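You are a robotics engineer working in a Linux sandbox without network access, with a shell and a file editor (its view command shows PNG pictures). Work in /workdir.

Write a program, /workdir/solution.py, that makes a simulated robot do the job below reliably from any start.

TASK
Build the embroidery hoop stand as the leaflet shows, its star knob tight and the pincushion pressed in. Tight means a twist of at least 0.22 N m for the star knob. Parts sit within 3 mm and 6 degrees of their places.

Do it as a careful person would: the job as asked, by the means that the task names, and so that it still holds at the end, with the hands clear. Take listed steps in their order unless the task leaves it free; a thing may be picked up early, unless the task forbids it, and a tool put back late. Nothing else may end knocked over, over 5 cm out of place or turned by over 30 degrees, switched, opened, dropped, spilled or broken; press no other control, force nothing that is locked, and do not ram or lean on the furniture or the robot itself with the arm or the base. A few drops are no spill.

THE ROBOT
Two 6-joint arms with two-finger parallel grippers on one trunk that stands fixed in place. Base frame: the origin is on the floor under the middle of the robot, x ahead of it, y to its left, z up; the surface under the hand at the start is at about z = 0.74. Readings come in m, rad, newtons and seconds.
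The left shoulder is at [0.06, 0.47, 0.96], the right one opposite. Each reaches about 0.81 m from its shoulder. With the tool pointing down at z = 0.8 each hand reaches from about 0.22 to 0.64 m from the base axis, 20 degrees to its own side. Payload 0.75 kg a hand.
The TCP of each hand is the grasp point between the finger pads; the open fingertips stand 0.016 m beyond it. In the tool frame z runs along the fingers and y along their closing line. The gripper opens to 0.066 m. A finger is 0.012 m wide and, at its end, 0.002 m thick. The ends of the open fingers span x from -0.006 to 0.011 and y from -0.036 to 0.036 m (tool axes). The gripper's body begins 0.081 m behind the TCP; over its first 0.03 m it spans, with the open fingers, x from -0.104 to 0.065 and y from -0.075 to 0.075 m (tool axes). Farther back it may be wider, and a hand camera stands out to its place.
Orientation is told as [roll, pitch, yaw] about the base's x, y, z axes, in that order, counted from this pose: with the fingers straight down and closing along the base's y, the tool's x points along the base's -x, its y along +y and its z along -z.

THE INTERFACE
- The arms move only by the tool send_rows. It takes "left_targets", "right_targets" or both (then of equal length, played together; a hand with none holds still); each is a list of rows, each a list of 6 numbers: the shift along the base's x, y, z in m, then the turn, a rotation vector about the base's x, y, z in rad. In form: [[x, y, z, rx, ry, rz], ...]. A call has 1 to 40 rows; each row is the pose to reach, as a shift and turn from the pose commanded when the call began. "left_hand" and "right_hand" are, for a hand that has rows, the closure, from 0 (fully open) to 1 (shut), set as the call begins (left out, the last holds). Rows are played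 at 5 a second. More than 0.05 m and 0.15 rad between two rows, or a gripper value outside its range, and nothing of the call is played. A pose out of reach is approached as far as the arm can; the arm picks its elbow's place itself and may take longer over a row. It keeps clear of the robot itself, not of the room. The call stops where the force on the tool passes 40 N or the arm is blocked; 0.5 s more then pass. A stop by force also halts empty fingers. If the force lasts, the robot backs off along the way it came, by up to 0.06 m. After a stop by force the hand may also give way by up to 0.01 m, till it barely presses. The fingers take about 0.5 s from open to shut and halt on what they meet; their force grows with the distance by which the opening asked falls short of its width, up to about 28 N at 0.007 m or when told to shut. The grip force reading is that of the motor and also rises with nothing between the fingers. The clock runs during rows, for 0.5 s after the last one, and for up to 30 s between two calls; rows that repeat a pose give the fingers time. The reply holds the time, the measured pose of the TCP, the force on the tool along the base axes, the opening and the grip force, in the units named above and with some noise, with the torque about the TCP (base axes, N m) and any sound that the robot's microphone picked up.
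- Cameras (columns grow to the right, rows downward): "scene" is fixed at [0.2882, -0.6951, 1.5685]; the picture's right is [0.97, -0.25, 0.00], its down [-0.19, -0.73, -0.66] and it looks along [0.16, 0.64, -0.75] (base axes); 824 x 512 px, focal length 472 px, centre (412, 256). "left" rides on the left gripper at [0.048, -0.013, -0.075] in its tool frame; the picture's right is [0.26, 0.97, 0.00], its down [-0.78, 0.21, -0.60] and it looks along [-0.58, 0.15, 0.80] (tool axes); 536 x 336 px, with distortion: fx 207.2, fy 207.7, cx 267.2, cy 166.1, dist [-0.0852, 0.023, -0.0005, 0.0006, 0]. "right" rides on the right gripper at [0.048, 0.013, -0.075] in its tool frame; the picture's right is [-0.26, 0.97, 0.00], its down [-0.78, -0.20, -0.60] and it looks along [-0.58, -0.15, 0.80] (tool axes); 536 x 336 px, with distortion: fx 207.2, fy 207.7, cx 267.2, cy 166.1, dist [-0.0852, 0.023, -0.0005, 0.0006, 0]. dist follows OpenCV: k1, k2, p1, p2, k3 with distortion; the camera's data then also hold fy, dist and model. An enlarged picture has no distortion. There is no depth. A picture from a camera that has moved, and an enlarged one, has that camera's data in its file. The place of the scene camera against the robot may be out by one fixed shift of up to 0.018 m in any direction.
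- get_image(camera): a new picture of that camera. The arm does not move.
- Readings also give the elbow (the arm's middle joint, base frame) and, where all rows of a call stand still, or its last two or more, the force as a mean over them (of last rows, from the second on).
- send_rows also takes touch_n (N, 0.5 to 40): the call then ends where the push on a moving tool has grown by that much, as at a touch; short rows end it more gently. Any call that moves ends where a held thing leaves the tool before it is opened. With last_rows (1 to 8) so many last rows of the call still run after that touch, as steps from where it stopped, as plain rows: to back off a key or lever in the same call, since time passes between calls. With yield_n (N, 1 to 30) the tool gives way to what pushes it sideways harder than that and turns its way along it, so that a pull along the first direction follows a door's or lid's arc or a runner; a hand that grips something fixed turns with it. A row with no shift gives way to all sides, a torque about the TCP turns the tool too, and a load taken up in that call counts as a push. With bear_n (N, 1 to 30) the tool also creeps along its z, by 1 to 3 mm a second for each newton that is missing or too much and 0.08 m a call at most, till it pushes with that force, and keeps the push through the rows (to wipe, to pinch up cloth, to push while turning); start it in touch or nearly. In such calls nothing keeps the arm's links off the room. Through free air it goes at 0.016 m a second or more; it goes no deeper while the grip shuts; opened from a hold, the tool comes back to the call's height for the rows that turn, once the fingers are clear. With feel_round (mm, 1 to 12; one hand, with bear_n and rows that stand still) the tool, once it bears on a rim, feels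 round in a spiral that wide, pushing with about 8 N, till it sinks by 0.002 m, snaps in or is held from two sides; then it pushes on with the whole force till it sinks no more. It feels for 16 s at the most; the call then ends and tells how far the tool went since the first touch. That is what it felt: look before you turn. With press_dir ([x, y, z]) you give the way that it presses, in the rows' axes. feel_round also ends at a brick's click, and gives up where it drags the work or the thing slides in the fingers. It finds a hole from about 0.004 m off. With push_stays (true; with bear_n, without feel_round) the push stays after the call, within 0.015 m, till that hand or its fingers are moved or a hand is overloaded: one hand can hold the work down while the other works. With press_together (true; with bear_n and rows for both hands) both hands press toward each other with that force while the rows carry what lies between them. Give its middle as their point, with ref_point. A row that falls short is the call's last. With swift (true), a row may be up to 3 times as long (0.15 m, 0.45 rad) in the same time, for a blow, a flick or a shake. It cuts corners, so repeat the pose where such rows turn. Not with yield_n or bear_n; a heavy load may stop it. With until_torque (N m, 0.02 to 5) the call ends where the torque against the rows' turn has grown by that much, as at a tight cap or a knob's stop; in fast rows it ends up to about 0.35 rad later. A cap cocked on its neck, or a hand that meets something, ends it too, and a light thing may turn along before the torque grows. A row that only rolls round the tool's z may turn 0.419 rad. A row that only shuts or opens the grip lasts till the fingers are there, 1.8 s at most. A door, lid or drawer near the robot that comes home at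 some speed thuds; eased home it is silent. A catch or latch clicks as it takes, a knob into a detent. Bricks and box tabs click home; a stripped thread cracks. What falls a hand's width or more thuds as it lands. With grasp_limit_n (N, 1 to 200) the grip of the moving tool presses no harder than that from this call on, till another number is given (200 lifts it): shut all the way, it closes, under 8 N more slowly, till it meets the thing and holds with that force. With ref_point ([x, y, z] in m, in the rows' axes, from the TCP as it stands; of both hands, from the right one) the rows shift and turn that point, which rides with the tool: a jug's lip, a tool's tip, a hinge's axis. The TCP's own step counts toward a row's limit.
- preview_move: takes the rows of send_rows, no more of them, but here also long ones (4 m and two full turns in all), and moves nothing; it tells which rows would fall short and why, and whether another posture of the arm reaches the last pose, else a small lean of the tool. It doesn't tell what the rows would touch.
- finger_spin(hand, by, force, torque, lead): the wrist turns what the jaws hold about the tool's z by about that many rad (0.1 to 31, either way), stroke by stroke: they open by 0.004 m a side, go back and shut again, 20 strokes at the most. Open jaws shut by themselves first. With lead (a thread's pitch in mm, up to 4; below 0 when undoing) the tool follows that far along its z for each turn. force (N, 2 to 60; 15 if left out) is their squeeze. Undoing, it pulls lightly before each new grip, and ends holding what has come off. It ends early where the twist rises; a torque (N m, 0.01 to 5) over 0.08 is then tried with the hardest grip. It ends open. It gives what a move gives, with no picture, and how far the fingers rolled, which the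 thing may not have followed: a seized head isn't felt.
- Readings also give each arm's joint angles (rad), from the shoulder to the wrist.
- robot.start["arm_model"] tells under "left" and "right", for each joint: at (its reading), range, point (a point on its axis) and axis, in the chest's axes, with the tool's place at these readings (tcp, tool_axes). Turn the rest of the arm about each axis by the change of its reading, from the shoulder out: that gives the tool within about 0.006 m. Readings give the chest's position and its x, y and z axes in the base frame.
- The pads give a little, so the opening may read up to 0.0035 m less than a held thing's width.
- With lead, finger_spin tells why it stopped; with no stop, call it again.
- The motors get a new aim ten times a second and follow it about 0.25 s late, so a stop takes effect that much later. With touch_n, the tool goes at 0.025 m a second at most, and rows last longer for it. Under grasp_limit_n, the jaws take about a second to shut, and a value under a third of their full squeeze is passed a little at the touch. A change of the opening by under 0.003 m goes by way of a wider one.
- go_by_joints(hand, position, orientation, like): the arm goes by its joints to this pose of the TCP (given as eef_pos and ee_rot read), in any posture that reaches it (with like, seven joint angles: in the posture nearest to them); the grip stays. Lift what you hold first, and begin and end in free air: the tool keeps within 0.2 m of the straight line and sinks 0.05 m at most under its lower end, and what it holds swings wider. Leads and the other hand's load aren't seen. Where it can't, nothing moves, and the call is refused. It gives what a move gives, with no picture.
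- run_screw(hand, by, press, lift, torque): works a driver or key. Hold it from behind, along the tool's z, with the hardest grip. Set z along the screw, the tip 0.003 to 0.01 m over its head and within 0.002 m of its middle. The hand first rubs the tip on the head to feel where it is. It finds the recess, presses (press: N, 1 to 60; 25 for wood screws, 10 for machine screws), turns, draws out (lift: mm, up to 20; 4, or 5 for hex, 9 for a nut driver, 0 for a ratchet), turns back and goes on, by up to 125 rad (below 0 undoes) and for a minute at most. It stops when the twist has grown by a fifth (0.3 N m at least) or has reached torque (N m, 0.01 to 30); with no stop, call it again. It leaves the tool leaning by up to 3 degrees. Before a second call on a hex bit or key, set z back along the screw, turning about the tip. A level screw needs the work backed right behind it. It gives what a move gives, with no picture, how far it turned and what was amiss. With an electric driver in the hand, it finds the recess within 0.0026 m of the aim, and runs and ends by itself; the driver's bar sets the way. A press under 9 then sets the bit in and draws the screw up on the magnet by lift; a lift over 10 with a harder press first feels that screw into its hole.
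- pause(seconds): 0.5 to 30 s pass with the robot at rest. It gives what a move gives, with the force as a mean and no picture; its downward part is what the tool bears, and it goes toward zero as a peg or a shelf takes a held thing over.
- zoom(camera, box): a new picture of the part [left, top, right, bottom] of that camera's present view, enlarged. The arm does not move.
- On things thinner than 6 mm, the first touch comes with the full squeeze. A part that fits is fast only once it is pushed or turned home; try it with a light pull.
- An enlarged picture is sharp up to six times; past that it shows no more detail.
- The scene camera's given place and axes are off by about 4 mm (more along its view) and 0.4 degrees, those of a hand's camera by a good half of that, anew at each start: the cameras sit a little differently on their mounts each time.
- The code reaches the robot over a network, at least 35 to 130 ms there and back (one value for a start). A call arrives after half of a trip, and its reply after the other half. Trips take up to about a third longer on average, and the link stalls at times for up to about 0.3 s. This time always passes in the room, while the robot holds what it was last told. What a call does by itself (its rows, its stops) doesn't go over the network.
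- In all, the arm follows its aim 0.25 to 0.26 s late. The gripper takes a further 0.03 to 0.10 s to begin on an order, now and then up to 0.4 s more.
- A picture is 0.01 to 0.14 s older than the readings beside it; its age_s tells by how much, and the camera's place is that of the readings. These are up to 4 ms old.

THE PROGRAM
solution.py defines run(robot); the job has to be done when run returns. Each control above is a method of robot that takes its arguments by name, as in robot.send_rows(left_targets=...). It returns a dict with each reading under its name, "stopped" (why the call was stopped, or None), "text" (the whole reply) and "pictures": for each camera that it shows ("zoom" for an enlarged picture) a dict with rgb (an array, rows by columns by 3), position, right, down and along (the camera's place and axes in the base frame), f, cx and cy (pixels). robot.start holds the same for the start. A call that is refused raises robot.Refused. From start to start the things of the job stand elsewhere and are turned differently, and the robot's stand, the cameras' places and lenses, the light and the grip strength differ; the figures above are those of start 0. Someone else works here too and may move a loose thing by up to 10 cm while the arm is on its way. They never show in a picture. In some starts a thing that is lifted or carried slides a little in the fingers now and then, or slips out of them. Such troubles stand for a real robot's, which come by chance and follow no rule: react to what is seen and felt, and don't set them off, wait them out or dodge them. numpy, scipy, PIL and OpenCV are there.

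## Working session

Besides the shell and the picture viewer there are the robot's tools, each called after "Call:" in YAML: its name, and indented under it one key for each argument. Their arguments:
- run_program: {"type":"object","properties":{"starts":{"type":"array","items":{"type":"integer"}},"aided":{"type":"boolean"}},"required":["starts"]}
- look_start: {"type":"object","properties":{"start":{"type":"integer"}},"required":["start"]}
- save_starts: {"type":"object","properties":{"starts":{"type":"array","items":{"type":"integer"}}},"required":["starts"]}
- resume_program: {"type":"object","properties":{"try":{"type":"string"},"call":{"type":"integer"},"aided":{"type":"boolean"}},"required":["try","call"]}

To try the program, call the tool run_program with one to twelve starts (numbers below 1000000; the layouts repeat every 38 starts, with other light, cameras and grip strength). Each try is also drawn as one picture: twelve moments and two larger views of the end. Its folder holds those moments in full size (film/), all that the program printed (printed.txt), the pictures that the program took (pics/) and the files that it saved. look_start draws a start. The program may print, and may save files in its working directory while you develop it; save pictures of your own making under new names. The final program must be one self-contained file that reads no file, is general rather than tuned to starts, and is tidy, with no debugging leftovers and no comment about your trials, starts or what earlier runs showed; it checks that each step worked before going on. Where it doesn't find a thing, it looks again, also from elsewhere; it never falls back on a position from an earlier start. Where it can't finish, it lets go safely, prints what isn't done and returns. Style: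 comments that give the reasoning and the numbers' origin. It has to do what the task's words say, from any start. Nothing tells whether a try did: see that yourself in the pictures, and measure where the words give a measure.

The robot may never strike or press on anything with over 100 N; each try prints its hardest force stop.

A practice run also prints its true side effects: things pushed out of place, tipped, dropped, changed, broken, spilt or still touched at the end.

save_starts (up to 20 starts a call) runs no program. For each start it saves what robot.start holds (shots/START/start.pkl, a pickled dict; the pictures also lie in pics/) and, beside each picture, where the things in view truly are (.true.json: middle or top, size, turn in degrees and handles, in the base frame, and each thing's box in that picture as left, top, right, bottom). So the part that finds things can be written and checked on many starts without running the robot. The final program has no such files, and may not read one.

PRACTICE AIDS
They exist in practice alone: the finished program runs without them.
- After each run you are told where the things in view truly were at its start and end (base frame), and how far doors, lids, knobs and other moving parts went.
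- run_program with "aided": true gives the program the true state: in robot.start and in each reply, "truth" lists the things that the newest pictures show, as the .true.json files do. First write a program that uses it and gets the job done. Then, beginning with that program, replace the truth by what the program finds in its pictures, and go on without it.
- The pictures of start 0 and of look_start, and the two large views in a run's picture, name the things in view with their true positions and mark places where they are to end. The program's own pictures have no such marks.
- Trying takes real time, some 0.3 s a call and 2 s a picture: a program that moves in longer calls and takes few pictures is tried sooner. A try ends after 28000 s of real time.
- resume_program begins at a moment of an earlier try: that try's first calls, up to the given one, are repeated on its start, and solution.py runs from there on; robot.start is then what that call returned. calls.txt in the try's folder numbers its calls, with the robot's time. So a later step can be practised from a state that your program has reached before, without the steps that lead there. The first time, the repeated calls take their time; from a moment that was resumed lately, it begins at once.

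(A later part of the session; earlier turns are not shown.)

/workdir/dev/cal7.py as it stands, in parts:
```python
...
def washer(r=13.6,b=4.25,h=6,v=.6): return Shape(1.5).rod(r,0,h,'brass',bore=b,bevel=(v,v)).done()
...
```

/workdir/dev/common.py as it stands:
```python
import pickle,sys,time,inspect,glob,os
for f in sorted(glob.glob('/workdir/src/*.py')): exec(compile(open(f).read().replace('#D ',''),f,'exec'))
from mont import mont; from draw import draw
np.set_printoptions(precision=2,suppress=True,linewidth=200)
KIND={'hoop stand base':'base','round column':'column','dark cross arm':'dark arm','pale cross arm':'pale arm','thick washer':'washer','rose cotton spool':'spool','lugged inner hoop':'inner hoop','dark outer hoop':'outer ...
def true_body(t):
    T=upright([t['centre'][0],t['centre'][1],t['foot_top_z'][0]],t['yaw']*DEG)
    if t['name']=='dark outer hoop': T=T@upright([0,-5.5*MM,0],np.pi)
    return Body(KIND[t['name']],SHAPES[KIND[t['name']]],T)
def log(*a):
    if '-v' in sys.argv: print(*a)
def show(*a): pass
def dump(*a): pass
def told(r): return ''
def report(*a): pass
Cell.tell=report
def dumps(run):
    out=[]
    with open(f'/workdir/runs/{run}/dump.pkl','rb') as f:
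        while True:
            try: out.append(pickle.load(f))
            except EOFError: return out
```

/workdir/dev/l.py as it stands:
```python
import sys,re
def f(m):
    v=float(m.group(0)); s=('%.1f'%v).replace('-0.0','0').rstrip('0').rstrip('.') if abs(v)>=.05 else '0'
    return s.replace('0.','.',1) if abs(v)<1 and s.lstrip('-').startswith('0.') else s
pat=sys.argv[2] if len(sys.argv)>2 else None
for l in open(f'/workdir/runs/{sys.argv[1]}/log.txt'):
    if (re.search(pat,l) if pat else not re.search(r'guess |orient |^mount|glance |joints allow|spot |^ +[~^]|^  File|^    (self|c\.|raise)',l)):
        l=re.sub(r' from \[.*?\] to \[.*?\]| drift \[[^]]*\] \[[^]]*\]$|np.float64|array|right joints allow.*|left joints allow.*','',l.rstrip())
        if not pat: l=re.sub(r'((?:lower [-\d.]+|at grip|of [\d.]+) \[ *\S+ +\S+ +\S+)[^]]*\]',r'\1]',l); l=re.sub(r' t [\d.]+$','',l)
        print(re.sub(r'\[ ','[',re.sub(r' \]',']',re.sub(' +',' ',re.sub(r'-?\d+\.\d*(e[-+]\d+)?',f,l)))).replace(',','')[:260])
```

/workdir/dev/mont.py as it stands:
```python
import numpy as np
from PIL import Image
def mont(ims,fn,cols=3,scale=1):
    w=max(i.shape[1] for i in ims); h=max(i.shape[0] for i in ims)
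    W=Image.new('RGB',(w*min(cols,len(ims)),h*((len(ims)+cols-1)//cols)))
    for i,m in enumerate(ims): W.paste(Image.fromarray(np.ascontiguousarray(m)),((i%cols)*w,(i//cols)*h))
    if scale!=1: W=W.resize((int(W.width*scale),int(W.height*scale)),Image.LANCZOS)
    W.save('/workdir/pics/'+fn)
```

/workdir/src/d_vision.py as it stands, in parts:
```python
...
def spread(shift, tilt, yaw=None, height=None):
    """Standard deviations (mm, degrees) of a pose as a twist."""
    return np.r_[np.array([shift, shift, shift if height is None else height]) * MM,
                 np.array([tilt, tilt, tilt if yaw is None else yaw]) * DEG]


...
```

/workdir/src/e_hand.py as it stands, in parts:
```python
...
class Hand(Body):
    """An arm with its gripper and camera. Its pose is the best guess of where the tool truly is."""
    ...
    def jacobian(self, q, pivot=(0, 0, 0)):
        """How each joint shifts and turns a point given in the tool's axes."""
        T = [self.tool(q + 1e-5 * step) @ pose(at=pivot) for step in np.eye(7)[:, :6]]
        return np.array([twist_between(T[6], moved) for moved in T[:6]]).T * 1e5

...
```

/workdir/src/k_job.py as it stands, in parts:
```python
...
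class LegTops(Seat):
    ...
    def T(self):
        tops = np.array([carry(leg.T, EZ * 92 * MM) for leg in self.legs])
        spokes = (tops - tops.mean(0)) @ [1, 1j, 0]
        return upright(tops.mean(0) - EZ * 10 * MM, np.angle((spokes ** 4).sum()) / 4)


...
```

Call:
run_program:
  starts: [4,18,19,2,15,10]
  aided: true

```text
start 4: the program ran to its end; ended at 1255 s after 577 calls; force stops 0; side effects: none; picture: runs/019_start4/film.png
truly, at the start (base frame, m): hoop stand base middle [0.519, -0.062, 0.785], turned 174.0 degrees; round column middle [0.413, -0.52, 0.758], turned -10.0 degrees; dark cross arm middle [0.424, 0.203, 0.763], turned -88.0 degrees; pale cross arm middle [0.347, 0.133, 0.763], turned -114.0 degrees; thick washer middle [0.57, -0.195, 0.743], turned 179.0 degrees; rose cotton spool middle [0.334, -0.212, 0.76], turned 136.0 degrees; lugged inner hoop middle [0.556, 0.291, 0.764], turned 178.0 degrees; dark outer hoop middle [0.554, -0.349, 0.763], turned -140.0 degrees; hoop leg middle [0.435, -0.255, 0.791], turned -90.0 degrees; hoop leg middle [0.435, -0.315, 0.791], turned -90.0 degrees; hoop leg middle [0.435, -0.375, 0.791], turned -90.0 degrees; hoop leg middle [0.435, -0.435, 0.791], turned -90.0 degrees; star knob middle [0.378, -0.275, 0.767], turned -130.0 degrees; pincushion middle [0.55, -0.345, 0.768], turned -90.0 degrees; hoop parts board middle [0.489, 0.205, 0.748], turned -88.0 degrees; leg parts board middle [0.495, -0.345, 0.755], turned -90.0 degrees
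truly, at the end (base frame, m): hoop stand base middle [0.41, -0.082, 0.785], turned 171.0 degrees; round column middle [0.445, -0.087, 0.782], turned -133.0 degrees; dark cross arm middle [0.444, -0.087, 0.807], turned -8.0 degrees; pale cross arm middle [0.444, -0.087, 0.807], turned -98.0 degrees; thick washer middle [0.444, -0.087, 0.817], turned 102.0 degrees; rose cotton spool middle [0.322, -0.112, 0.784], turned -36.0 degrees; lugged inner hoop middle [0.556, 0.291, 0.764], turned 178.0 degrees; dark outer hoop middle [0.554, -0.349, 0.763], turned -140.0 degrees; hoop leg middle [0.435, -0.255, 0.791], turned -90.0 degrees; hoop leg middle [0.435, -0.315, 0.791], turned -90.0 degrees; hoop leg middle [0.435, -0.375, 0.791], turned -90.0 degrees; hoop leg middle [0.435, -0.435, 0.791], turned -90.0 degrees; star knob middle [0.444, -0.087, 0.838], turned -81.0 degrees; pincushion middle [0.334, -0.032, 0.776], turned 136.0 degrees; leg parts board middle [0.495, -0.345, 0.755], turned -90.0 degrees

start 18: the program ran to its end; ended at 819 s after 396 calls; force stops 1, the hardest at 40 N; side effects: none; picture: runs/019_start18/film.png
truly, at the start (base frame, m): hoop stand base middle [0.484, -0.008, 0.785], turned 3.0 degrees; round column middle [0.316, -0.084, 0.758], turned -60.0 degrees; dark cross arm middle [0.402, 0.231, 0.763], turned -90.0 degrees; pale cross arm middle [0.339, 0.23, 0.763], turned -90.0 degrees; thick washer middle [0.35, -0.205, 0.759], turned -171.0 degrees; rose cotton spool middle [0.343, -0.307, 0.776], turned -36.0 degrees; lugged inner hoop middle [0.562, 0.217, 0.764], turned 91.0 degrees; dark outer hoop middle [0.539, -0.269, 0.763], turned -140.0 degrees; hoop leg middle [0.42, -0.175, 0.791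], turned -90.0 degrees; hoop leg middle [0.42, -0.235, 0.791], turned -90.0 degrees; hoop leg middle [0.42, -0.295, 0.791], turned -90.0 degrees; hoop leg middle [0.42, -0.355, 0.791], turned -90.0 degrees; star knob middle [0.318, 0.001, 0.751], turned 41.0 degrees; pincushion middle [0.535, -0.265, 0.768], turned -90.0 degrees; hoop parts board middle [0.467, 0.231, 0.748], turned -90.0 degrees; leg parts board middle [0.48, -0.265, 0.755], turned -90.0 degrees
truly, at the end (base frame, m): hoop stand base middle [0.484, -0.114, 0.803], turned 51.0 degrees; round column middle [0.316, -0.084, 0.758], turned -60.0 degrees; dark cross arm middle [0.402, 0.231, 0.763], turned -90.0 degrees; pale cross arm middle [0.339, 0.23, 0.763], turned -90.0 degrees; thick washer middle [0.35, -0.205, 0.759], turned -171.0 degrees; rose cotton spool middle [0.502, -0.025, 0.788], turned 129.0 degrees; lugged inner hoop middle [0.562, 0.217, 0.764], turned 91.0 degrees; dark outer hoop middle [0.542, -0.271, 0.763], turned -139.0 degrees; hoop leg middle [0.431, -0.228, 0.763], turned 27.0 degrees; hoop leg middle [0.354, -0.262, 0.763], turned -37.0 degrees; hoop leg middle [0.395, -0.26, 0.763], turned -172.0 degrees; hoop leg middle [0.42, -0.356, 0.791], turned -90.0 degrees; star knob middle [0.318, 0.001, 0.751], turned 42.0 degrees; pincushion middle [0.355, -0.025, 0.76], turned 78.0 degrees; hoop parts board middle [0.467, 0.231, 0.748], turned -90.0 degrees

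start 19: the program ran to its end; ended at 448 s after 241 calls; force stops 0; side effects: hs spool on the floor; picture: runs/019_start19/film.png
truly, at the start (base frame, m): hoop stand base middle [0.507, 0.017, 0.785], turned -8.0 degrees; round column middle [0.32, -0.111, 0.758], turned 10.0 degrees; dark cross arm middle [0.425, 0.324, 0.763], turned -95.0 degrees; pale cross arm middle [0.346, 0.296, 0.763], turned -91.0 degrees; thick washer middle [0.396, -0.389, 0.743], turned 68.0 degrees; rose cotton spool middle [0.38, -0.138, 0.776], turned 81.0 degrees; lugged inner hoop middle [0.57, 0.231, 0.764], turned 93.0 degrees; dark outer hoop middle [0.573, -0.239, 0.763], turned 21.0 degrees; hoop leg middle [0.437, -0.129, 0.791], turned -90.0 degrees; hoop leg middle [0.438, -0.189, 0.791], turned -90.0 degrees; hoop leg middle [0.438, -0.249, 0.791], turned -90.0 degrees; hoop leg middle [0.438, -0.309, 0.791], turned -90.0 degrees; star knob middle [0.454, -0.425, 0.751], turned 114.0 degrees; pincushion middle [0.312, -0.34, 0.761], turned -66.0 degrees; leg parts board middle [0.498, -0.219, 0.755], turned -90.0 degrees; hoop parts board middle [0.49, 0.318, 0.748], turned -95.0 degrees
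truly, at the end (base frame, m): hoop stand base middle [0.585, -0.439, 0.801], turned -82.0 degrees; round column middle [0.319, -0.112, 0.758], turned 10.0 degrees; dark cross arm middle [0.425, 0.324, 0.763], turned -95.0 degrees; pale cross arm middle [0.346, 0.296, 0.763], turned -91.0 degrees; thick washer middle [0.396, -0.389, 0.743], turned 68.0 degrees; rose cotton spool middle [0.359, -0.421, 0.763], turned 104.0 degrees; lugged inner hoop middle [0.57, 0.231, 0.764], turned 93.0 degrees; dark outer hoop middle [0.602, -0.298, 0.761], turned 21.0 degrees; hoop leg middle [0.428, -0.14, 0.792], turned -104.0 degrees; hoop leg middle [0.437, -0.192, 0.791], turned -89.0 degrees; hoop leg middle [0.438, -0.251, 0.791], turned -89.0 degrees; hoop leg middle [0.439, -0.311, 0.791], turned -89.0 degrees; star knob middle [0.454, -0.425, 0.751], turned 114.0 degrees; pincushion middle [0.558, -0.523, 0.78], turned 25.0 degrees; hoop parts board middle [0.49, 0.318, 0.748], turned -95.0 degrees; gold hemmed napkin middle [0.645, -0.576, 0.742], its own corners [[0.59, -0.508, 0.741], [0.588, -0.513, 0.742], [0.592, -0.514, 0.744], [0.593, -0.512, 0.744]], 27% lying open

start 2: the program ran to its end; ended at 854 s after 393 calls; force stops 6, the hardest at 47 N; side effects: hs arm low is still touched; hs arm top is still touched; hs knob is still touched; picture: runs/019_start2/film.png
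truly, at the start (base frame, m): hoop stand base middle [0.568, -0.073, 0.785], turned -123.0 degrees; round column middle [0.368, 0.0, 0.758], turned 169.0 degrees; dark cross arm middle [0.482, 0.21, 0.763], turned -92.0 degrees; pale cross arm middle [0.413, 0.238, 0.763], turned 95.0 degrees; thick washer middle [0.406, -0.307, 0.759], turned 166.0 degrees; rose cotton spool middle [0.378, -0.462, 0.76], turned -83.0 degrees; lugged inner hoop middle [0.597, 0.177, 0.764], turned 86.0 degrees; dark outer hoop middle [0.605, -0.353, 0.763], turned -141.0 degrees; hoop leg middle [0.487, -0.258, 0.791], turned -90.0 degrees; hoop leg middle [0.486, -0.318, 0.791], turned -90.0 degrees; hoop leg middle [0.486, -0.378, 0.791], turned -90.0 degrees; hoop leg middle [0.485, -0.438, 0.791], turned -90.0 degrees; star knob middle [0.392, -0.086, 0.751], turned -6.0 degrees; pincushion middle [0.601, -0.349, 0.768], turned -90.0 degrees; hoop parts board middle [0.547, 0.208, 0.748], turned -92.0 degrees; leg parts board middle [0.546, -0.348, 0.755], turned -90.0 degrees
truly, at the end (base frame, m): hoop stand base middle [0.406, -0.154, 0.828], turned -170.0 degrees; round column middle [0.441, -0.149, 0.824], turned 130.0 degrees; dark cross arm middle [0.44, -0.145, 0.849], turned -171.0 degrees; pale cross arm middle [0.441, -0.145, 0.849], turned -82.0 degrees; thick washer middle [0.44, -0.144, 0.859], turned 153.0 degrees; rose cotton spool middle [0.333, -0.209, 0.832], turned 170.0 degrees; lugged inner hoop middle [0.597, 0.177, 0.764], turned 86.0 degrees; dark outer hoop middle [0.605, -0.353, 0.763], turned -141.0 degrees; hoop leg middle [0.487, -0.258, 0.791], turned -90.0 degrees; hoop leg middle [0.486, -0.318, 0.791], turned -90.0 degrees; hoop leg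 middle [0.486, -0.378, 0.791], turned -90.0 degrees; hoop leg middle [0.485, -0.438, 0.791], turned -90.0 degrees; star knob middle [0.44, -0.142, 0.879], turned -108.0 degrees; pincushion middle [0.319, -0.132, 0.813], turned 95.0 degrees; leg parts board middle [0.546, -0.348, 0.755], turned -90.0 degrees; hoop parts board middle [0.547, 0.208, 0.748], turned -92.0 degrees

start 15: the program ran to its end; ended at 1435 s after 626 calls; force stops 0; side effects: none; picture: runs/019_start15/film.png
truly, at the start (base frame, m): hoop stand base middle [0.514, 0.025, 0.785], turned -88.0 degrees; round column middle [0.377, -0.375, 0.758], turned 57.0 degrees; dark cross arm middle [0.395, 0.382, 0.763], turned -31.0 degrees; pale cross arm middle [0.367, 0.094, 0.747], turned 65.0 degrees; thick washer middle [0.631, -0.07, 0.743], turned 58.0 degrees; rose cotton spool middle [0.309, -0.223, 0.76], turned 5.0 degrees; lugged inner hoop middle [0.605, 0.383, 0.764], turned 172.0 degrees; dark outer hoop middle [0.559, -0.232, 0.763], turned -140.0 degrees; hoop leg middle [0.44, -0.138, 0.791], turned -90.0 degrees; hoop leg middle [0.44, -0.198, 0.791], turned -90.0 degrees; hoop leg middle [0.44, -0.258, 0.791], turned -90.0 degrees; hoop leg middle [0.44, -0.318, 0.791], turned -90.0 degrees; star knob middle [0.316, -0.053, 0.751], turned 51.0 degrees; pincushion middle [0.49, -0.41, 0.761], turned 167.0 degrees; hoop parts board middle [0.51, 0.317, 0.748], turned -86.0 degrees; leg parts board middle [0.5, -0.228, 0.755], turned -90.0 degrees
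truly, at the end (base frame, m): hoop stand base middle [0.403, 0.05, 0.785], turned -97.0 degrees; round column middle [0.407, 0.083, 0.782], turned 38.0 degrees; dark cross arm middle [0.407, 0.084, 0.807], turned -97.0 degrees; pale cross arm middle [0.408, 0.084, 0.807], turned -7.0 degrees; thick washer middle [0.407, 0.084, 0.817], turned 45.0 degrees; rose cotton spool middle [0.435, -0.036, 0.784], turned 45.0 degrees; lugged inner hoop middle [0.605, 0.384, 0.764], turned 172.0 degrees; dark outer hoop middle [0.559, -0.232, 0.763], turned -140.0 degrees; hoop leg middle [0.44, -0.138, 0.791], turned -90.0 degrees; hoop leg middle [0.44, -0.198, 0.791], turned -90.0 degrees; hoop leg middle [0.44, -0.258, 0.791], turned -90.0 degrees; hoop leg middle [0.44, -0.318, 0.791], turned -90.0 degrees; star knob middle [0.407, 0.084, 0.838], turned 3.0 degrees; pincushion middle [0.355, -0.027, 0.776], turned -143.0 degrees; hoop parts board middle [0.51, 0.317, 0.748], turned -86.0 degrees

start 10: the program ran to its end; ended at 332 s after 174 calls; force stops 0; side effects: none; picture: runs/019_start10/film.png
truly, at the start (base frame, m): hoop stand base middle [0.538, 0.009, 0.785], turned 7.0 degrees; round column middle [0.338, -0.098, 0.758], turned -146.0 degrees; dark cross arm middle [0.434, 0.303, 0.763], turned -96.0 degrees; pale cross arm middle [0.458, 0.155, 0.747], turned -9.0 degrees; thick washer middle [0.325, 0.112, 0.743], turned 157.0 degrees; rose cotton spool middle [0.309, -0.214, 0.76], turned 32.0 degrees; lugged inner hoop middle [0.56, 0.29, 0.764], turned -96.0 degrees; dark outer hoop middle [0.559, -0.26, 0.763], turned -143.0 degrees; hoop leg middle [0.444, -0.161, 0.791], turned -92.0 degrees; hoop leg middle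 [0.442, -0.221, 0.791], turned -92.0 degrees; hoop leg middle [0.439, -0.281, 0.791], turned -92.0 degrees; hoop leg middle [0.437, -0.34, 0.791], turned -92.0 degrees; star knob middle [0.335, -0.374, 0.758], turned 74.0 degrees; pincushion middle [0.348, 0.032, 0.761], turned 152.0 degrees; leg parts board middle [0.5, -0.253, 0.755], turned -92.0 degrees; hoop parts board middle [0.498, 0.297, 0.748], turned -96.0 degrees
truly, at the end (base frame, m): hoop stand base middle [0.448, 0.018, 0.785], turned -18.0 degrees; round column middle [0.338, -0.098, 0.758], turned -146.0 degrees; dark cross arm middle [0.434, 0.303, 0.763], turned -96.0 degrees; pale cross arm middle [0.458, 0.155, 0.747], turned -9.0 degrees; thick washer middle [0.325, 0.112, 0.743], turned 157.0 degrees; rose cotton spool middle [0.309, -0.214, 0.76], turned 32.0 degrees; lugged inner hoop middle [0.56, 0.29, 0.764], turned -96.0 degrees; dark outer hoop middle [0.559, -0.26, 0.763], turned -143.0 degrees; hoop leg middle [0.444, -0.161, 0.791], turned -92.0 degrees; hoop leg middle [0.442, -0.221, 0.791], turned -92.0 degrees; hoop leg middle [0.439, -0.281, 0.791], turned -92.0 degrees; hoop leg middle [0.437, -0.34, 0.791], turned -92.0 degrees; star knob middle [0.335, -0.374, 0.758], turned 74.0 degrees; pincushion middle [0.515, -0.044, 0.776], turned -170.0 degrees; hoop parts board middle [0.498, 0.297, 0.748], turned -96.0 degrees; leg parts board middle [0.5, -0.253, 0.755], turned -92.0 degrees
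```

```bash
cd /workdir; sed -i 's/|joints allow|spot |/|spot |approach lean|at grip|gripped|hover|/' dev/l.py; python dev/l.py 019_start4 | cut -c1-330 | head -120
```

```text
20:13:08
calibrated left {0: 7}
calibrated right {0: 8}
brink [282 0] views 21 missing [] t 66.6 20:15:48
STOCK dark arm .8 [0 0 0] tilt 2/0
slide [-.1 0 0 0 0 0] cost 5.9 reach [.7 .6] []
== drag 1.4 right tilt 30
 dragged [7.2 -5.9 0 0 0 -.9] [6.8 5.1 -.2]
 dragged [-4.9 1.8 0 0 0 -.8] [-.6 -2.4 .3]
 dragged [-3.5 3.2 0 0 0 -.2] [-4.7 -6.2 .4]
 dragged [-3 3.5 0 0 0 .2] [2.3 3.8 1]
== carry spool cost 0 right tilt 0 gates call 58 20:17:06
v4 watch WIDE off [.5 -1.2 80.5 -.1 .5 0] sup [.7 .8 .7 .8]
v5 watch off [-.4 -.3 35.4 0 .1 0] sup [.7 .7 .7 .7]
 peck 30 [-.7 -.4 28.8] F [-2.4 -1.6 1.7] w 24.8
 wriggle [-.5 -2.1 23.8] F [2.6 3.6 -1.4] w 24.8
v6 watch off [.1 .1 24.6 -1.1 .6 0] sup [.7 .7 .6 .6]
 sink 0 [-.2 -.7 15.7] F [-.3 -1 -1.5] w 24.8
 sink 0 [-.7 -1 8.8] F [-3.6 -3.8 -1.1] w 24.8
 sink 0 [-1 -1 1.4] F [-4.5 -3.5 -1.4] w 24.8
v7 watch off [-1.1 -1.2 .2 -1 -.3 0] sup [.6 .7 .6 .7]
== carry pincushion cost .3 right tilt 0 gates call 83 20:18:23
v9 watch WIDE off [-3.1 3.9 91.9 -.8 0 0] sup [.7 .8 .8 .8]
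v10 watch off [.3 .1 15.3 .3 -1.3 0] sup [.6 .7 .7 .9]
 peck 10 [-.4 .1 7.3] F [-1.1 -1.7 .3] w 38.5
v11 watch off [-.4 -.2 7.5 -.6 .2 0] sup [.6 .7 .7 .9]
 peck 10 [-.2 -.1 6.9] F [-4.7 -5.4 -.4] w 38.5
v12 watch off [-.3 -.1 7.1 -.5 .1 0] sup [.6 .7 .7 .9]
 sink 0 [0 .6 1.8] F [-1.7 -1.7 -.1] w 38.5
v13 watch off [-.1 .7 2.7 -.1 -.1 0] sup [.4 .7 .7 .9]
 pressed [.3 1.9 1.2] F [-8.6 -13.5 20.9] w 38.5

v14 watch off [0 .2 1.2 -1.2 -.6 0] sup [.6 .8 .7 .9]
 pulled [-.1 -1.3 2.6] F [2.4 3.9 -5.5] w 38.5

v15 watch off [0 .1 1.3 -.9 -.2 0] sup [.6 .7 .7 .9]
 pressed [1.7 2.2 -.9] F [-2.6 -5.3 22.4] w 38.5

v16 watch off [0 .7 1.1 -.2 -.1 0] sup [.6 .7 .6 .8]
== carry column cost .2 right tilt 10 gates call 122 20:20:18
v18 watch WIDE off [-5.4 1.1 83 -.3 .9 0] sup [.8 .8 .8 .8]
v19 watch off [-1.5 .4 72 -.1 0 0] sup [.8 .7 .8 .8]
 peck 67 [-.1 -2.2 62.9] F [-.2 .4 .1] w 40.8
v20 watch off [-.5 -1.5 63.2 -.9 -.1 0] sup [.8 .7 .8 .8]
 sink 54 [-.7 -3.2 55.2] F [-4.6 -5.5 -.6] w 40.8
 peck 49 [.1 -.7 46.5] F [-.1 .6 .8] w 40.8
v21 watch off [-.5 -.1 46.5 -.5 .2 0] sup [.8 .6 .7 .7]
 sink 0 [0 -1.5 36.9] F [-4.3 -5.6 -.8] w 40.8
 sink 0 [.4 -1.5 27] F [6.5 7.8 -1] w 40.8
 sink 0 [.4 -2.2 19.6] F [-5.2 -6.6 -1.8] w 40.8
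 sink 0 [.7 -1.9 12] F [-4.3 -4.8 -.4] w 40.8
 sink 0 [.8 -1.9 8] F [-7.6 -7.5 -.5] w 40.8
 sink 0 [.8 -1.9 2.5] F [-6.9 -6.7 -1.7] w 40.8
 sink wriggle [1.4 -1.4 .6] F [2.5 2.5 -.1] w 40.8
v22 watch off [.6 -.6 .6 -.8 .3 0] sup [.7 .7 .5 .6]
== carry dark arm cost 3.2 left tilt 40 gates call 155 20:21:51
v24 watch WIDE off [-3.6 -2.4 45.7 -2.3 .2 .3] sup [.8 .8 .8 .7]
v25 watch off [.4 1.3 39.1 -.6 .2 .5] sup [.8 .8 .7 .7]
 sink 36 [.1 3.7 35.5] F [-3.3 8.1 -1.2] w 30.9
 peck 31 [-1.6 1 25.4] F [.5 -.9 -1.1] w 30.9
v26 watch off [-1.9 -.6 25.2 0 .3 0] sup [.8 .8 .7 .7]
 sink 18 [-2.5 .8 18.3] F [-5.8 13 -1.4] w 30.9
 peck 13 [.3 2.1 10.6] F [-6.2 15 .6] w 30.9
 wriggle [-.5 2.8 3.4] F [4.1 -10.8 -3.4] w 30.9
v27 watch off [-.1 .1 2.8 .3 .2 -.3] sup [.8 .8 .8 .7]
 sink 0 [.7 1.3 .6] F [-1.1 2.6 0] w 30.9
v28 watch off [.1 -.3 .3 -.5 .1 -.2] sup [.8 .7 .7 .7]
== carry pale arm cost 1.5 right tilt 30 gates call 186 20:23:25
v30 watch WIDE off [2.1 -3.9 45.7 -.7 .6 -.6] sup [.8 .8 .7 .8]
v31 watch off [.3 -1.3 29.2 -.3 -.1 .5] sup [.8 .8 .7 .8]
 peck 24 [-1.6 -2 18.3] F [-.8 -.2 -1.5] w 30.9
v32 watch off [-.9 -1.6 18.2 -.8 .8 .2] sup [.8 .7 .7 .7]
 peck 14 [1 -.1 13.8] F [-3 -1.4 1.3] w 30.9
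 wriggle [3.4 1.2 13.9] F [9.3 6.3 0] w 30.9
v33 watch off [3.9 2 12.8 -2.4 -.7 0] sup [.8 .8 .7 .7]
 peck 14 [-.8 -2 7.8] F [.9 .5 -2.4] w 30.9
v34 watch off [-.6 -2 8 -.8 .8 .1] sup [.7 .8 .7 .7]
 peck 7 [-.5 -.9 2.7] F [-4 -2.7 -1.8] w 30.9
v35 watch off [0 -.5 3.2 -.6 .7 .1] sup [.7 .8 .7 .7]
 sink 0 [.5 -.7 -.6] F [-1.3 -1.2 -.8] w 30.9
v36 watch off [.1 -.4 -.1 .4 .3 .2] sup [.7 .8 .7 .7]
== carry washer cost 1 right tilt 10 gates call 222 20:25:06
v38 watch WIDE off [-3 3.8 29.5 1.2 1.4 0] sup [.8 .8 .8 .7]
v39 watch off [-.5 -.4 22.4 -.3 -.2 0] sup [.8 .8 .7 .4]
 peck 17.2 [.7 -.7 12.8] F [2.5 .9 -.5] w 25.7
v40 watch off [-.3 -.2 13.1 -.4 -.4 0] sup [.8 .8 .7 .6]
 sink 0 [.3 -.8 9.3] F [-8.3 -8.6 -.6] w 25.7
 sink wriggle [.3 -.3 6] F [3.6 3.4 -1.2] w 25.7
 sink 0 [.4 -1 2.3] F [-6 -8.3 -.7] w 25.7
v41 watch off [-.1 .3 0 .5 .5 0] sup [.7 .7 .8 .8]
== carry knob cost 1.1 right tilt 0 gates call 248 20:26:29
v43 watch WIDE off [-1 -.5 20.1 -.8 .7 0] sup [.5 .7 .8 .8]
v44 watch off [-2.7 -1.4 12.8 -.6 -1 0] sup [.4 .6 .7 .7]
 peck [-.4 -.5 9] F [-9.2 -9.1 -.1] w 37.1
v45 watch off [-.6 0 9.6 -.4 .8 0] sup [.4 .7 .7 .7]
 spin [.8 1.1 .6 0 1.5 3.1] [446.5 -81.9 856.7] 511.4 [-.1 .2 0] 0 fingers rolled: .1 | strokes: 3 | stopped: the arm has no room for the strokes
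v46 watch off [1.7 0 6.9 -1.2 -6.3 0] sup [.3 .3 .7 .8]
v47 watch off [.4 -.1 6.6 -.7 -1.9 0] sup [.5 .6 .7 .7]
== carry knob cost 1.6 right tilt 0 gates call 274 20:28:18
v49 watch WIDE off [-1.5 -1.3 20.8 -.8 -1.3 0] sup [.5 .7 .8 .8]
v50 watch off [.3 .4 19.2 .6 -.1 0] sup [.4 .7 .7 .7]
 peck [-.1 -.4 6.8] F [-6.7 -6.3 -2.7] w 36.3
v51 watch off [.1 .1 6.8 -1.4 -1 0] sup [.3 .7 .7 .7]
 spin [.8 1.1 .6 .1 1.5 3.1] [446.4 -83.1 851.2] 564.2 [0 -.2 0] 0 fingers rolled: .6 | strokes: 4 | stopped: the arm has no room for the strokes
v52 watch off [3.3 -1.2 6 -1.7 -3.4 0] sup [.4 .4 .7 .8]
v53 watch off [.4 -.1 6.5 -.5 -1.6 0] sup [.5 .5 .7 .7]
== carry knob cost 1.4 right tilt 0 gates call 298 20:30:00
v55 watch WIDE off [.1 .2 7.1 -1.6 .5 0] sup [.6 .7 .8 .8]
v56 watch off [-1.6 -1.9 5.7 -1.7 .1 0] sup [.5 .7 .4 .3]
 peck [-.9 -2.2 5.2] F [-3.9 -5 -3.2] w 37.1
v57 watch off [-.6 -1.2 6.1 -1.7 0 0] sup [.5 .7 .7 .5]
 peck [-.8 -1.9 5.8] F [-2.1 -2.5 -2.7] w 37.1
v58 watch off [-.6 -1 6.2 -1.7 0 0] sup [.5 .7 .7 .5]
 peck [0 -1.7 6] F [-1.5 0 -2] w 37.1
v59 watch off [-.5 -.1 6.7 -1.6 .3 0] sup [.5 .7 .7 .7]
 spin [.8 1 .8 .1 1.4 3.1] [443.9 -89.8 849.6] 641 [-.4 -.3 0] 0 fingers rolled: .1 | strokes: 3 | stopped: the arm has no room for the strokes
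v60 watch off [-.1 1.6 7.4 -.9 -.1 0] sup [.4 .3 .7 .6]
v61 watch off [-.2 -.9 6.7 -1.7 .5 0] sup [.5 .7 .7 .7]
slide [0 0 0 0 0 0] cost 4.1 reach [.7 .6] []
== carry knob cost .8 right tilt 0 gates call 337 20:33:07
```

```bash
cd /workdir; grep -h "spin" runs/019_start{4,15,2}/log.txt | sed 's/  */ /g' | cut -c1-260; for s in 18 19 2 10 15; do echo "--- $s"; python dev/l.py 019_start$s '==|TROUBLE|HEARD|Lost|Error|END|calibrated|STOCK' | cut -c1-170 | head -30; done
```

```text
 spin [0.76 1.11 0.6 0.04 1.48 3.06] [446.49 -81.89 856.69] 511.4 [-0.08, 0.17, 0.03] 0.0371 fingers rolled: 0.052 | strokes: 3 | stopped: the arm has no room for the strokes
 spin [0.76 1.12 0.59 0.05 1.49 3.06] [446.38 -83.1 851.2 ] 564.2 [0.02, -0.24, 0.04] 0.0377 fingers rolled: 0.576 | strokes: 4 | stopped: the arm has no room for the strokes
 spin [0.75 1.03 0.77 0.07 1.36 3.06] [443.9 -89.78 849.57] 641.0 [-0.4, -0.27, -0.03] 0.0373 fingers rolled: 0.052 | strokes: 3 | stopped: the arm has no room for the strokes
 spin [0.72 0.99 0.9 0.19 1.25 3.06] [437.31 -90.11 827.22] 772.1 [0.03, -0.19, 0.04] 0.0656 fingers rolled: 0.052 | strokes: 3
 spin [0.72 1.01 0.86 0.2 1.28 3.06] [438.51 -88.1 827.63] 836.7 [-0.05, -0.13, -0.03] 0.0653 fingers rolled: 0.052 | strokes: 3
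 spin [0.7 1.01 0.87 0.21 1.29 3.06] [439.42 -92.4 827.52] 865.3 [-0.28, -0.06, 0.08] 0.0349 fingers rolled: 0.052 | strokes: 3 | stopped: the arm has no room for the strokes
 spin [-0.85 1.01 0.88 -0.02 1.27 3.06] [425.12 77.89 829.7 ] 816.1 [-0.08, -0.1, 0.05] 0.0659 fingers rolled: 0.052 | strokes: 3
 spin [-0.85 1.05 0.8 -0.01 1.34 3.06] [430.31 76.55 829.81] 883.2 [-0.2, -0.08, 0.0] 0.0653 fingers rolled: 0.052 | strokes: 3
 spin [-0.85 1.07 0.76 0.01 1.37 3.06] [433.14 75.87 829.77] 948.8 [-0.02, 0.05, -0.03] 0.0654 fingers rolled: 0.052 | strokes: 3
 spin [-0.86 1.09 0.72 0.02 1.41 3.06] [431.86 73.97 831.66] 976.6 [-0.05, 0.13, 0.09] 0.0303 fingers rolled: 0.052 | strokes: 3 | stopped: the arm has no room for the strokes
 spin [-0.8 1.11 0.47 -0.09 1.78 3.06] [427.86 82.78 893.75] 1066.5 [-0.1, -0.14, -0.01] 0.066 stopped: the force on the tool changed by as much as was asked; the commanded pose is now the measured one | fingers rolled: 0.0 | strokes: 0
 spin [0.8 1.11 0.67 0.05 1.38 3.06] [435.84 -62.92 836.61] 608.8 [-0.03, 0.05, 0.11] 0.0659 fingers rolled: 1.972 | strokes: 5
 spin [0.79 1.1 0.68 0.07 1.37 2.87] [435.79 -63. 834.75] 666.9 [0.09, -0.16, 0.14] 0.0337 fingers rolled: 0.052 | strokes: 3 | stopped: the arm has no room for the strokes
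 spin [ 0.82 1.17 0.49 -0. 1.56 2.05] [431.43 -61.23 849.76] 724.3 [0.09, 0.01, 0.07] 0.0559 fingers rolled: 3.997 | strokes: 2
 spin [0.81 1.16 0.51 0.01 1.54 3.05] [433.41 -56.51 847.24] 751.8 [-0.07, -0.26, 0.11] 0.0364 fingers rolled: 0.576 | strokes: 4 | stopped: the arm has no room for the strokes
--- 18
calibrated left {0: 5 3: 7}
calibrated right {0: 8}
STOCK
== drag .5 right tilt 20
== carry spool cost 1.8 right tilt 40 gates call 58 20:17:47
TROUBLE the base is not where it was
v6== carry spool cost 12.4 right tilt 40 call 104 20:20:20
== drag 1.5 right tilt 30
== carry spool cost 1.8 right tilt 40 gates call 123 20:21:36
== carry pincushion cost .9 right tilt 20 gates call 150 20:22:50
== carry pincushion cost .8 right tilt 20 gates call 187 20:24:33
TROUBLE the base is not where it was
v24== carry pincushion cost 2.1 right tilt 20 gates call 217 20:26:00
TROUBLE the right arm does not reach there
== carry pincushion cost .5 right tilt 20 call 224 20:26:37
== drag .2 right tilt 10
== carry pincushion cost .6 right tilt 20 gates call 244 20:27:45
TROUBLE the pincushion is not where it was
v31== carry pincushion cost .7 right tilt 20 gates call 297 20:30:09
== carry pincushion cost 1.3 right tilt 30 gates call 334 20:32:06
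TROUBLE the right arm stopped: stopped in row 5 (right hand): the force on the tool passed its limit at 40 N (the readings are from after the stop); the commanded pose is
== carry pincushion cost 1.1 right tilt 30 call 347 20:32:57
== carry pincushion cost .7 right tilt 20 gates call 353 20:33:37
TROUBLE the pincushion is not where it was
v44== carry pincushion cost inf left tilt 80 gates call 396 20:35:59
 raise Lost(f"no hand gets the {part.name} to its place")
<run_path>.Lost: no hand gets the pincushion to its place
END 818.5 pics 150 cpu 78 20:35:59
--- 19
calibrated left {0: 7}
calibrated right {0: 8}
STOCK knob .8 [1 -1 -3] tilt 2/0; column .6 [0 -1 0] tilt 0/0; leg .7 [0 -1 -5] tilt 0/0; leg .5 [0 -1 0] tilt 0/0
== drag .5 left tilt 20
== carry spool cost 1.7 right tilt 30 gates call 86 20:19:00
== carry pincushion cost .6 right tilt 20 gates call 114 20:20:34
== carry pincushion cost .7 right tilt 20 gates call 149 20:22:09
== carry pincushion cost .7 right tilt 20 gates call 187 20:23:57
== carry pincushion cost .7 right tilt 20 gates call 224 20:25:29
TROUBLE the base is not where it was
END 447.5 pics 99 cpu 51 20:26:55
--- 2
calibrated left {0: 8}
calibrated right {0: 8}
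STOCK spool .6 [-2 -2 0] tilt 0/0; leg .8 [0 1 -5] tilt 0/0; leg .8 [0 2 -5] tilt 0/0; leg .8 [0 1 -5] tilt 0/0
== carry knob cost 2.4 left tilt 30 call 47 20:16:20
== carry column cost 2.2 left tilt 20 call 61 20:17:40
== drag 1.8 right tilt 30
== carry spool cost .1 right tilt 0 gates call 85 20:19:05
== carry pincushion cost .3 right tilt 0 gates call 110 20:20:09
== carry column cost 1.1 left tilt 30 gates call 147 20:21:56
== carry dark arm cost 1.7 left tilt 30 gates call 183 20:23:46
== carry pale arm cost 2.3 left tilt 40 gates call 211 20:24:59
== carry washer cost 1 right tilt 10 gates call 240 20:26:07
== carry knob cost 7 right tilt 40 call 265 20:27:19
== carry knob cost 1 right tilt 0 gates call 279 20:28:03
== carry knob cost 2.2 right tilt 0 gates call 312 20:32:41
== carry knob cost 1.6 right tilt 0 gates call 350 20:35:52
TROUBLE the right arm stopped: stopped in row 4 (right hand): the force on the tool passed its limit at 40 N (the readings are from after the stop); the commanded pose is
== carry knob cost 1.9 right tilt 0 call 365 20:37:08
TROUBLE the right arm stopped: stopped in row 4 (right hand): the force on the tool passed its limit at 40 N (the readings are from after the stop); the commanded pose is
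== carry knob cost 1.9 right tilt 0 call 370 20:37:46
TROUBLE the right arm stopped: stopped in row 4 (right hand): the force on the tool passed its limit at 40 N (the readings are from after the stop); the commanded pose is
== carry knob cost 1.9 right tilt 0 call 375 20:38:18
TROUBLE the right arm stopped: stopped in row 8 (right hand): the force on the tool passed its limit at 47 N (the readings are from after the stop); the commanded pose is
== carry knob cost 1.9 right tilt 0 call 381 20:39:16
TROUBLE the right arm stopped: stopped in row 7 (right hand): the force on the tool passed its limit at 45 N (the readings are from after the stop); the commanded pose is
== carry knob cost 1.9 right tilt 0 call 387 20:40:10
TROUBLE the right arm stopped: stopped in row 8 (right hand): the force on the tool passed its limit at 43 N (the readings are from after the stop); the commanded pose is
 raise Lost(f"the {part.name} did not go on")
<run_path>.Lost: the knob did not go on
END 854.1 pics 131 cpu 75 20:41:07
--- 10
calibrated left {0: 4 3: 7}
calibrated right {0: 8}
STOCK
== carry pincushion cost 3.9 right tilt 50 gates call 92 20:19:17
== carry pincushion cost 6.9 right tilt 50 gates call 128 20:21:02
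== drag 1.2 left tilt 30
== carry pincushion cost inf left tilt 80 gates call 174 20:23:03
 raise Lost(f"no hand gets the {part.name} to its place")
<run_path>.Lost: no hand gets the pincushion to its place
END 332.3 pics 84 cpu 53 20:23:03
--- 15
calibrated left {0: 7}
calibrated right {0: 8}
STOCK pincushion .9 [0 -3 1] tilt 0/0; column .8 [0 -3 0] tilt 0/0
== carry pale arm cost 3.1 left tilt 0 call 47 20:16:46
== drag .5 left tilt 20
== carry spool cost .2 right tilt 10 gates call 72 20:18:36
== carry pincushion cost .2 right tilt 0 gates call 99 20:20:09
== carry pincushion cost .3 right tilt 0 gates call 136 20:22:00
== carry column cost 1.1 right tilt 30 gates call 171 20:23:31
== carry dark arm cost .4 left tilt 0 gates call 208 20:25:14
TROUBLE the dark arm is not seen where it should be
== carry dark arm cost 3.4 left tilt 0 call 252 20:27:43
== carry dark arm cost .4 left tilt 0 gates call 256 20:28:03
TROUBLE the dark arm is not where it was
v42== carry dark arm cost .5 left tilt 10 gates call 292 20:29:38
== carry pale arm cost .7 left tilt 10 gates call 325 20:31:33
== carry washer cost 4.8 right tilt 40 gates call 357 20:33:13
== carry knob cost 1.7 left tilt 0 gates call 384 20:34:33
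== carry knob cost 0 left tilt 0 gates call 424 20:42:56
TROUBLE the knob is not seen where it should be
 raise Lost(f"the {name} is nowhere to be seen")
<run_path>.Lost: the knob is nowhere to be seen
END 1435.1 pics 269 cpu 97 20:55:09
```

```bash
cd /workdir; for s in 19 10; do echo "--- $s"; python dev/l.py 019_start$s | grep -v '^$' | awk '/== carry pincushion/{n++} n==1' | cut -c1-150 | head -24; done; echo --- 2; python dev/l.py 019_start2 | grep -v '^$' | awk '/== carry knob/{n++} n>=2' | cut -c1-170 | head -34; sed -n 296,312p runs/019_start2/calls.txt
```

```text
--- 19
== carry pincushion cost .6 right tilt 20 gates call 114 20:20:34
v11 watch WIDE off [1.9 4.5 89.6 1.1 .5 0] sup [.6 .8 .8 .7]
v12 watch off [-.4 -1.9 15.2 -1.4 -.7 0] sup [.6 .6 .7 .8]
 peck 10 [-.4 -.9 8.8] F [-3.2 -3.3 .3] w 38.9
 wriggle [.3 -.3 6.3] F [1.3 .3 -.7] w 38.9
v13 watch off [.1 -.9 6 -.8 .4 0] sup [.6 .7 .7 .8]
 sink 0 [-.2 -1.3 1.5] F [-.5 -1.4 .2] w 38.9
v14 watch off [-.3 -1.2 1.7 -.6 .3 0] sup [.6 .7 .7 .8]
 pressed [6.2 3.9 -3.4] F [-12 -11.6 20.4] w 38.4
v15 watch off [1.8 2 1.1 .9 -2.5 0] sup [.6 .6 .7 0]
 pulled [.4 .9 1.8] F [6.1 8 -4.2] w 38.4
v16 watch off [1.3 -.5 .6 .2 -3.1 0] sup [.6 .7 .7 .7]
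 pressed [6.2 4 -3.1] F [-12.7 -13.3 22] w 38.4
v17 watch off [1.8 2.4 .9 1.1 -3 0] sup [.6 .7 .7 .1]
--- 10
== carry pincushion cost 3.9 right tilt 50 gates call 92 20:19:17
v5 watch WIDE off [2.9 -1.6 86 .2 -.2 0] sup [.7 .6 .8 .8]
v6 watch off [-.1 1.9 18.8 .4 -.1 0] sup [.6 .6 .6 .7]
 sink 15 [-.4 1.4 15.1] F [-7.7 -3.8 1] w 38.9
 peck 10 [-.5 -.5 7] F [-5.9 -2.3 .2] w 38.9
v7 watch off [.2 -1.1 6.2 -2 -.9 0] sup [.6 .5 .6 .8]
 sink 0 [.6 .1 3.2] F [6 4.2 -1.2] w 38.9
 sink wriggle [.6 -.2 1.3] F [12.8 8.7 -3.5] w 39
v8 watch off [1.6 -.9 .4 -1.1 -3.3 0] sup [.5 .4 .6 .8]
 pressed [9.3 6.5 .6] F [-13.6 -8.6 19.4] w 38.9
v9 watch off [7.2 7.5 .5 2 -1.5 0] sup [.5 .5 .1 .2]
 pulled [6 6.4 1.2] F [3.7 3.7 -3.7] w 38.9
v10 watch off [6.5 8 .4 2.8 -.6 0] sup [.6 .5 .1 .1]
 pressed [16 16.8 1] F [-14.8 -8 20.8] w 38.9
v11 watch off [14.5 14.1 .8 1.2 -.2 0] sup [.6 .6 0 0]
--- 2
== carry knob cost 7 right tilt 40 call 265 20:27:19
 down [3.1 2.9 2.4] F [.8 2.5 3.4] w 36.7
== carry knob cost 1 right tilt 0 gates call 279 20:28:03
v44 watch WIDE off [.7 2.6 22.7 -1.4 -1 0] sup [.6 .6 .7 .7]
v45 watch off [1.4 -1.3 11.8 -1 -.9 0] sup [.4 .5 .7 .6]
 peck [-.8 -.7 11.5] F [-12.1 -12.2 -.3] w 36.2
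v46 watch off [-1 -.8 11.4 .2 .5 0] sup [.4 .5 .7 .7]
 peck [-.2 -.2 8.1] F [1 1.9 -.1] w 36.2
v47 watch off [-.6 -.4 8.2 .8 1.6 0] sup [.4 .6 .7 .7]
 spin [.8 1.1 .7 .1 1.4 3.1] [435.8 -62.9 836.6] 608.8 [0 .1 .1] .1 fingers rolled: 2 | strokes: 5
v48 watch off [1.4 -.4 6.9 -3.2 .3 0] sup [.3 .3 .7 .6]
 spin [.8 1.1 .7 .1 1.4 2.9] [435.8 -63 834.8] 666.9 [.1 -.2 .1] 0 fingers rolled: .1 | strokes: 3 | stopped: the arm has no room for the strokes
v49 watch off [1.1 .7 7.3 -.9 2.4 0] sup [.3 .3 .7 .7]
v50 watch off [.6 -.9 6.8 -1.3 .8 0] sup [.5 .6 .7 .6]
== carry knob cost 2.2 right tilt 0 gates call 312 20:32:41
v52 watch WIDE off [-5.2 .3 8.8 -.1 -.4 0] sup [.5 .7 .7 .4]
v53 watch off [-1 -.7 7.8 .1 0 0] sup [.5 .7 .6 .3]
 peck [-1.4 -1.2 2.6] F [-9.5 -9.2 -6.1] w 36.2
v54 watch off [-.8 -.7 2.4 .5 -.6 0] sup [.5 .7 .3 .5]
 peck [-1.1 -1.3 4.3] F [0 -1.2 -5.2] w 36.2
v55 watch off [.4 -.8 4 -.9 -.5 0] sup [.5 .7 .3 .5]
 peck [-1.3 -1.1 3.4] F [0 -.2 -4.9] w 36.2
v56 watch off [-.5 -.6 2.5 -.6 -1.1 0] sup [.5 .7 .3 .5]
 spin [.8 1.2 .5 0 1.6 2] [431.4 -61.2 849.8] 724.3 [.1 0 .1] .1 fingers rolled: 4 | strokes: 2
v57 watch off [-4.2 -3.3 4.8 -9.4 -9.4 0] sup [.4 .4 .2 .1]
 spin [.8 1.2 .5 0 1.5 3] [433.4 -56.5 847.2] 751.8 [-.1 -.3 .1] 0 fingers rolled: .6 | strokes: 4 | stopped: the arm has no room for the strokes
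v58 watch off [-1.8 1.7 2.3 3.9 -5.5 0] sup [.5 .3 .2 .1]
v59 watch off [-3.8 .1 1.6 1.3 -.7 0] sup [.6 .7 .2 .2]
slide [0 0 0 0 0 0] cost 5.1 reach [.7 .6] []
== carry knob cost 1.6 right tilt 0 gates call 350 20:35:52
TROUBLE the right arm stopped: stopped in row 4 (right hand): the force on the tool passed its limit at 40 N (the readings are from after the stop); the commanded pose is
== carry knob cost 1.9 right tilt 0 call 365 20:37:08
TROUBLE the right arm stopped: stopped in row 4 (right hand): the force on the tool passed its limit at 40 N (the readings are from after the stop); the commanded pose is
== carry knob cost 1.9 right tilt 0 call 370 20:37:46
296 546.3 s send_rows
297 546.4 s zoom
298 546.4 s zoom
299 549.0 s send_rows
300 549.1 s zoom
301 549.1 s zoom
302 608.8 s finger_spin
303 608.9 s zoom
304 609.0 s zoom
305 666.9 s finger_spin
306 666.9 s zoom
307 667.0 s zoom
308 668.0 s go_by_joints
309 669.6 s send_rows
310 672.0 s send_rows
311 672.1 s zoom
312 672.1 s zoom
```

```bash
cd /workdir/dev
cat > t.py <<'E'
from common import *
import pickle
np.set_printoptions(precision=2,suppress=True,linewidth=200)
class R: start=pickle.load(open('/workdir/shots/4/start.pkl','rb'))
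H={s:Hand(R,s) for s in ('left','right')}
for run in ('4','15','2','19','10','18'):
  D=dumps('019_start'+run)
  for side in H:
    h=H[side];X=[];Y=[];Q=[]
    for d in D:
        if d[0]!='sent' or d[1]!=side or d[7] or 'bear_n' in d[8]: continue
        cmd,q,ang,F,M=d[2:7]
        X.append(cmd-q); Y.append(-h.jacobian(q).T@np.r_[F,M]); Q.append(q)
    X=np.array(X);Y=np.array(Y);Q=np.array(Q)
    if len(X)<60: continue
    out=[]
    for j in range(6):
        A=np.c_[Y[:,j],np.ones(len(X)),np.sin(Q[:,1]),np.sin(Q[:,1]+Q[:,2])]
        c=np.linalg.lstsq(A,X[:,j],rcond=None)[0]; r=X[:,j]-A@c
        B=A.copy(); B[:,0]=X[:,j]; c2=np.linalg.lstsq(B,Y[:,j],rcond=None)[0]
        out.append('%.0f..%.0f (sd %.2f Nm, res %.1f, mean %.2f)'%(c2[0],1/c[0],Y[:,j].std(),r.std()*1e3,Y[:,j].mean()))
    print(run,side,len(X),' | '.join(out))
  S=np.array([d[2] for d in D if d[0]=='snap' and d[1]=='right'])/spread(1,1); print('   snap',S.mean(0),S.std(0), 'q-angles',np.std([d[3]-d[4] for d in D if d[0]=='sent'],0)*1e3,np.mean([d[3]-d[4] for d in D if d[0]=='sent'],0)*1e3)
E
python t.py
```

```text
4 left 73 55..814 (sd 0.66 Nm, res 3.0, mean -0.06) | -22..-803 (sd 0.63 Nm, res 4.2, mean -0.39) | 73..602 (sd 1.25 Nm, res 5.5, mean -0.63) | 16..156 (sd 0.23 Nm, res 4.1, mean 0.03) | 67..1094 (sd 1.01 Nm, res 3.5, mean -0.35) | 7..29 (sd 0.07 Nm, res 4.3, mean 0.02)
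4 right 236 23..454 (sd 0.38 Nm, res 3.6, mean -0.04) | 55..435 (sd 1.34 Nm, res 7.9, mean -0.72) | 14..2173 (sd 1.87 Nm, res 10.8, mean -0.39) | 2..188 (sd 0.19 Nm, res 10.0, mean 0.04) | 25..644 (sd 1.29 Nm, res 10.0, mean 0.03) | 1..48 (sd 0.05 Nm, res 9.2, mean 0.00)
   snap [-0.14  0.36  0.19 -0.    0.03  0.02] [0.36 0.36 0.23 0.06 0.07 0.04] q-angles [0.59 0.68 0.59 0.54 0.59 0.48] [-0.15  0.51 -0.1  -0.   -0.33  0.1 ]
15 left 197 58..194 (sd 0.40 Nm, res 3.1, mean -0.02) | 83..870 (sd 1.31 Nm, res 4.5, mean -0.53) | 218..960 (sd 1.98 Nm, res 3.8, mean -0.27) | 29..130 (sd 0.19 Nm, res 2.8, mean 0.00) | 143..815 (sd 1.28 Nm, res 3.4, mean 0.04) | 5..64 (sd 0.05 Nm, res 3.0, mean 0.00)
15 right 143 52..739 (sd 0.46 Nm, res 2.3, mean -0.04) | -6..-4491 (sd 0.69 Nm, res 3.9, mean -0.41) | 172..805 (sd 1.38 Nm, res 3.3, mean -0.27) | 5..501 (sd 0.19 Nm, res 3.5, mean -0.00) | 100..757 (sd 0.93 Nm, res 3.1, mean -0.05) | 5..63 (sd 0.06 Nm, res 3.2, mean 0.00)
   snap [ 0.27 -0.07  0.01  0.05 -0.02  0.01] [0.49 0.33 0.3  0.06 0.04 0.07] q-angles [0.57 0.64 0.57 0.52 0.57 0.54] [-0.04  0.6  -0.21 -0.16 -0.37 -0.03]
2 left 107 29..2443 (sd 0.52 Nm, res 1.9, mean 0.04) | 9..5772 (sd 0.86 Nm, res 3.7, mean -0.41) | 32..3341 (sd 1.57 Nm, res 4.7, mean -0.42) | 3..666 (sd 0.21 Nm, res 4.5, mean -0.02) | 97..483 (sd 1.01 Nm, res 4.1, mean -0.18) | 3..78 (sd 0.05 Nm, res 3.5, mean -0.01)
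2 right 131 63..261 (sd 0.44 Nm, res 3.0, mean 0.01) | 161..322 (sd 2.24 Nm, res 6.9, mean -0.59) | 152..1145 (sd 2.13 Nm, res 4.7, mean -0.50) | 12..221 (sd 0.14 Nm, res 2.7, mean 0.00) | 133..427 (sd 1.70 Nm, res 5.9, mean -0.15) | 5..65 (sd 0.05 Nm, res 2.7, mean 0.00)
   snap [ 0.17  0.26 -0.08 -0.   -0.   -0.04] [0.41 0.4  0.27 0.05 0.05 0.04] q-angles [0.61 0.62 0.59 0.52 0.49 0.58] [-0.12  0.6  -0.09  0.   -0.32 -0.06]
19 right 98 51..2047 (sd 0.45 Nm, res 1.4, mean 0.05) | 57..942 (sd 1.13 Nm, res 4.7, mean -0.50) | 76..2366 (sd 1.84 Nm, res 4.3, mean -0.32) | 15..143 (sd 0.15 Nm, res 2.9, mean -0.02) | 186..756 (sd 1.26 Nm, res 2.9, mean -0.08) | 5..87 (sd 0.06 Nm, res 3.0, mean -0.00)
   snap [ 0.3   0.    0.07 -0.05 -0.02  0.03] [0.3  0.19 0.21 0.06 0.05 0.05] q-angles [0.6  0.63 0.56 0.49 0.53 0.47] [-0.24  0.78 -0.51 -0.   -0.58  0.17]
   snap [ 0.13 -0.17 -0.3  -0.05 -0.01  0.03] [0.4  0.37 0.34 0.05 0.05 0.05] q-angles [0.57 0.65 0.65 0.61 0.57 0.53] [-0.13  0.31  0.   -0.04 -0.47  0.1 ]
18 right 179 65..268 (sd 0.53 Nm, res 3.5, mean -0.04) | 84..510 (sd 1.03 Nm, res 4.5, mean -0.45) | 53..2385 (sd 1.64 Nm, res 4.5, mean -0.31) | 23..121 (sd 0.21 Nm, res 3.4, mean -0.01) | 145..601 (sd 1.10 Nm, res 3.2, mean -0.08) | 8..42 (sd 0.07 Nm, res 3.2, mean 0.00)
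   snap [ 0.41  0.07 -0.13 -0.05 -0.01  0.03] [0.52 0.4  0.35 0.06 0.07 0.04] q-angles [0.61 0.61 0.58 0.51 0.53 0.49] [-0.14  0.42 -0.22 -0.02 -0.33  0.09]
```

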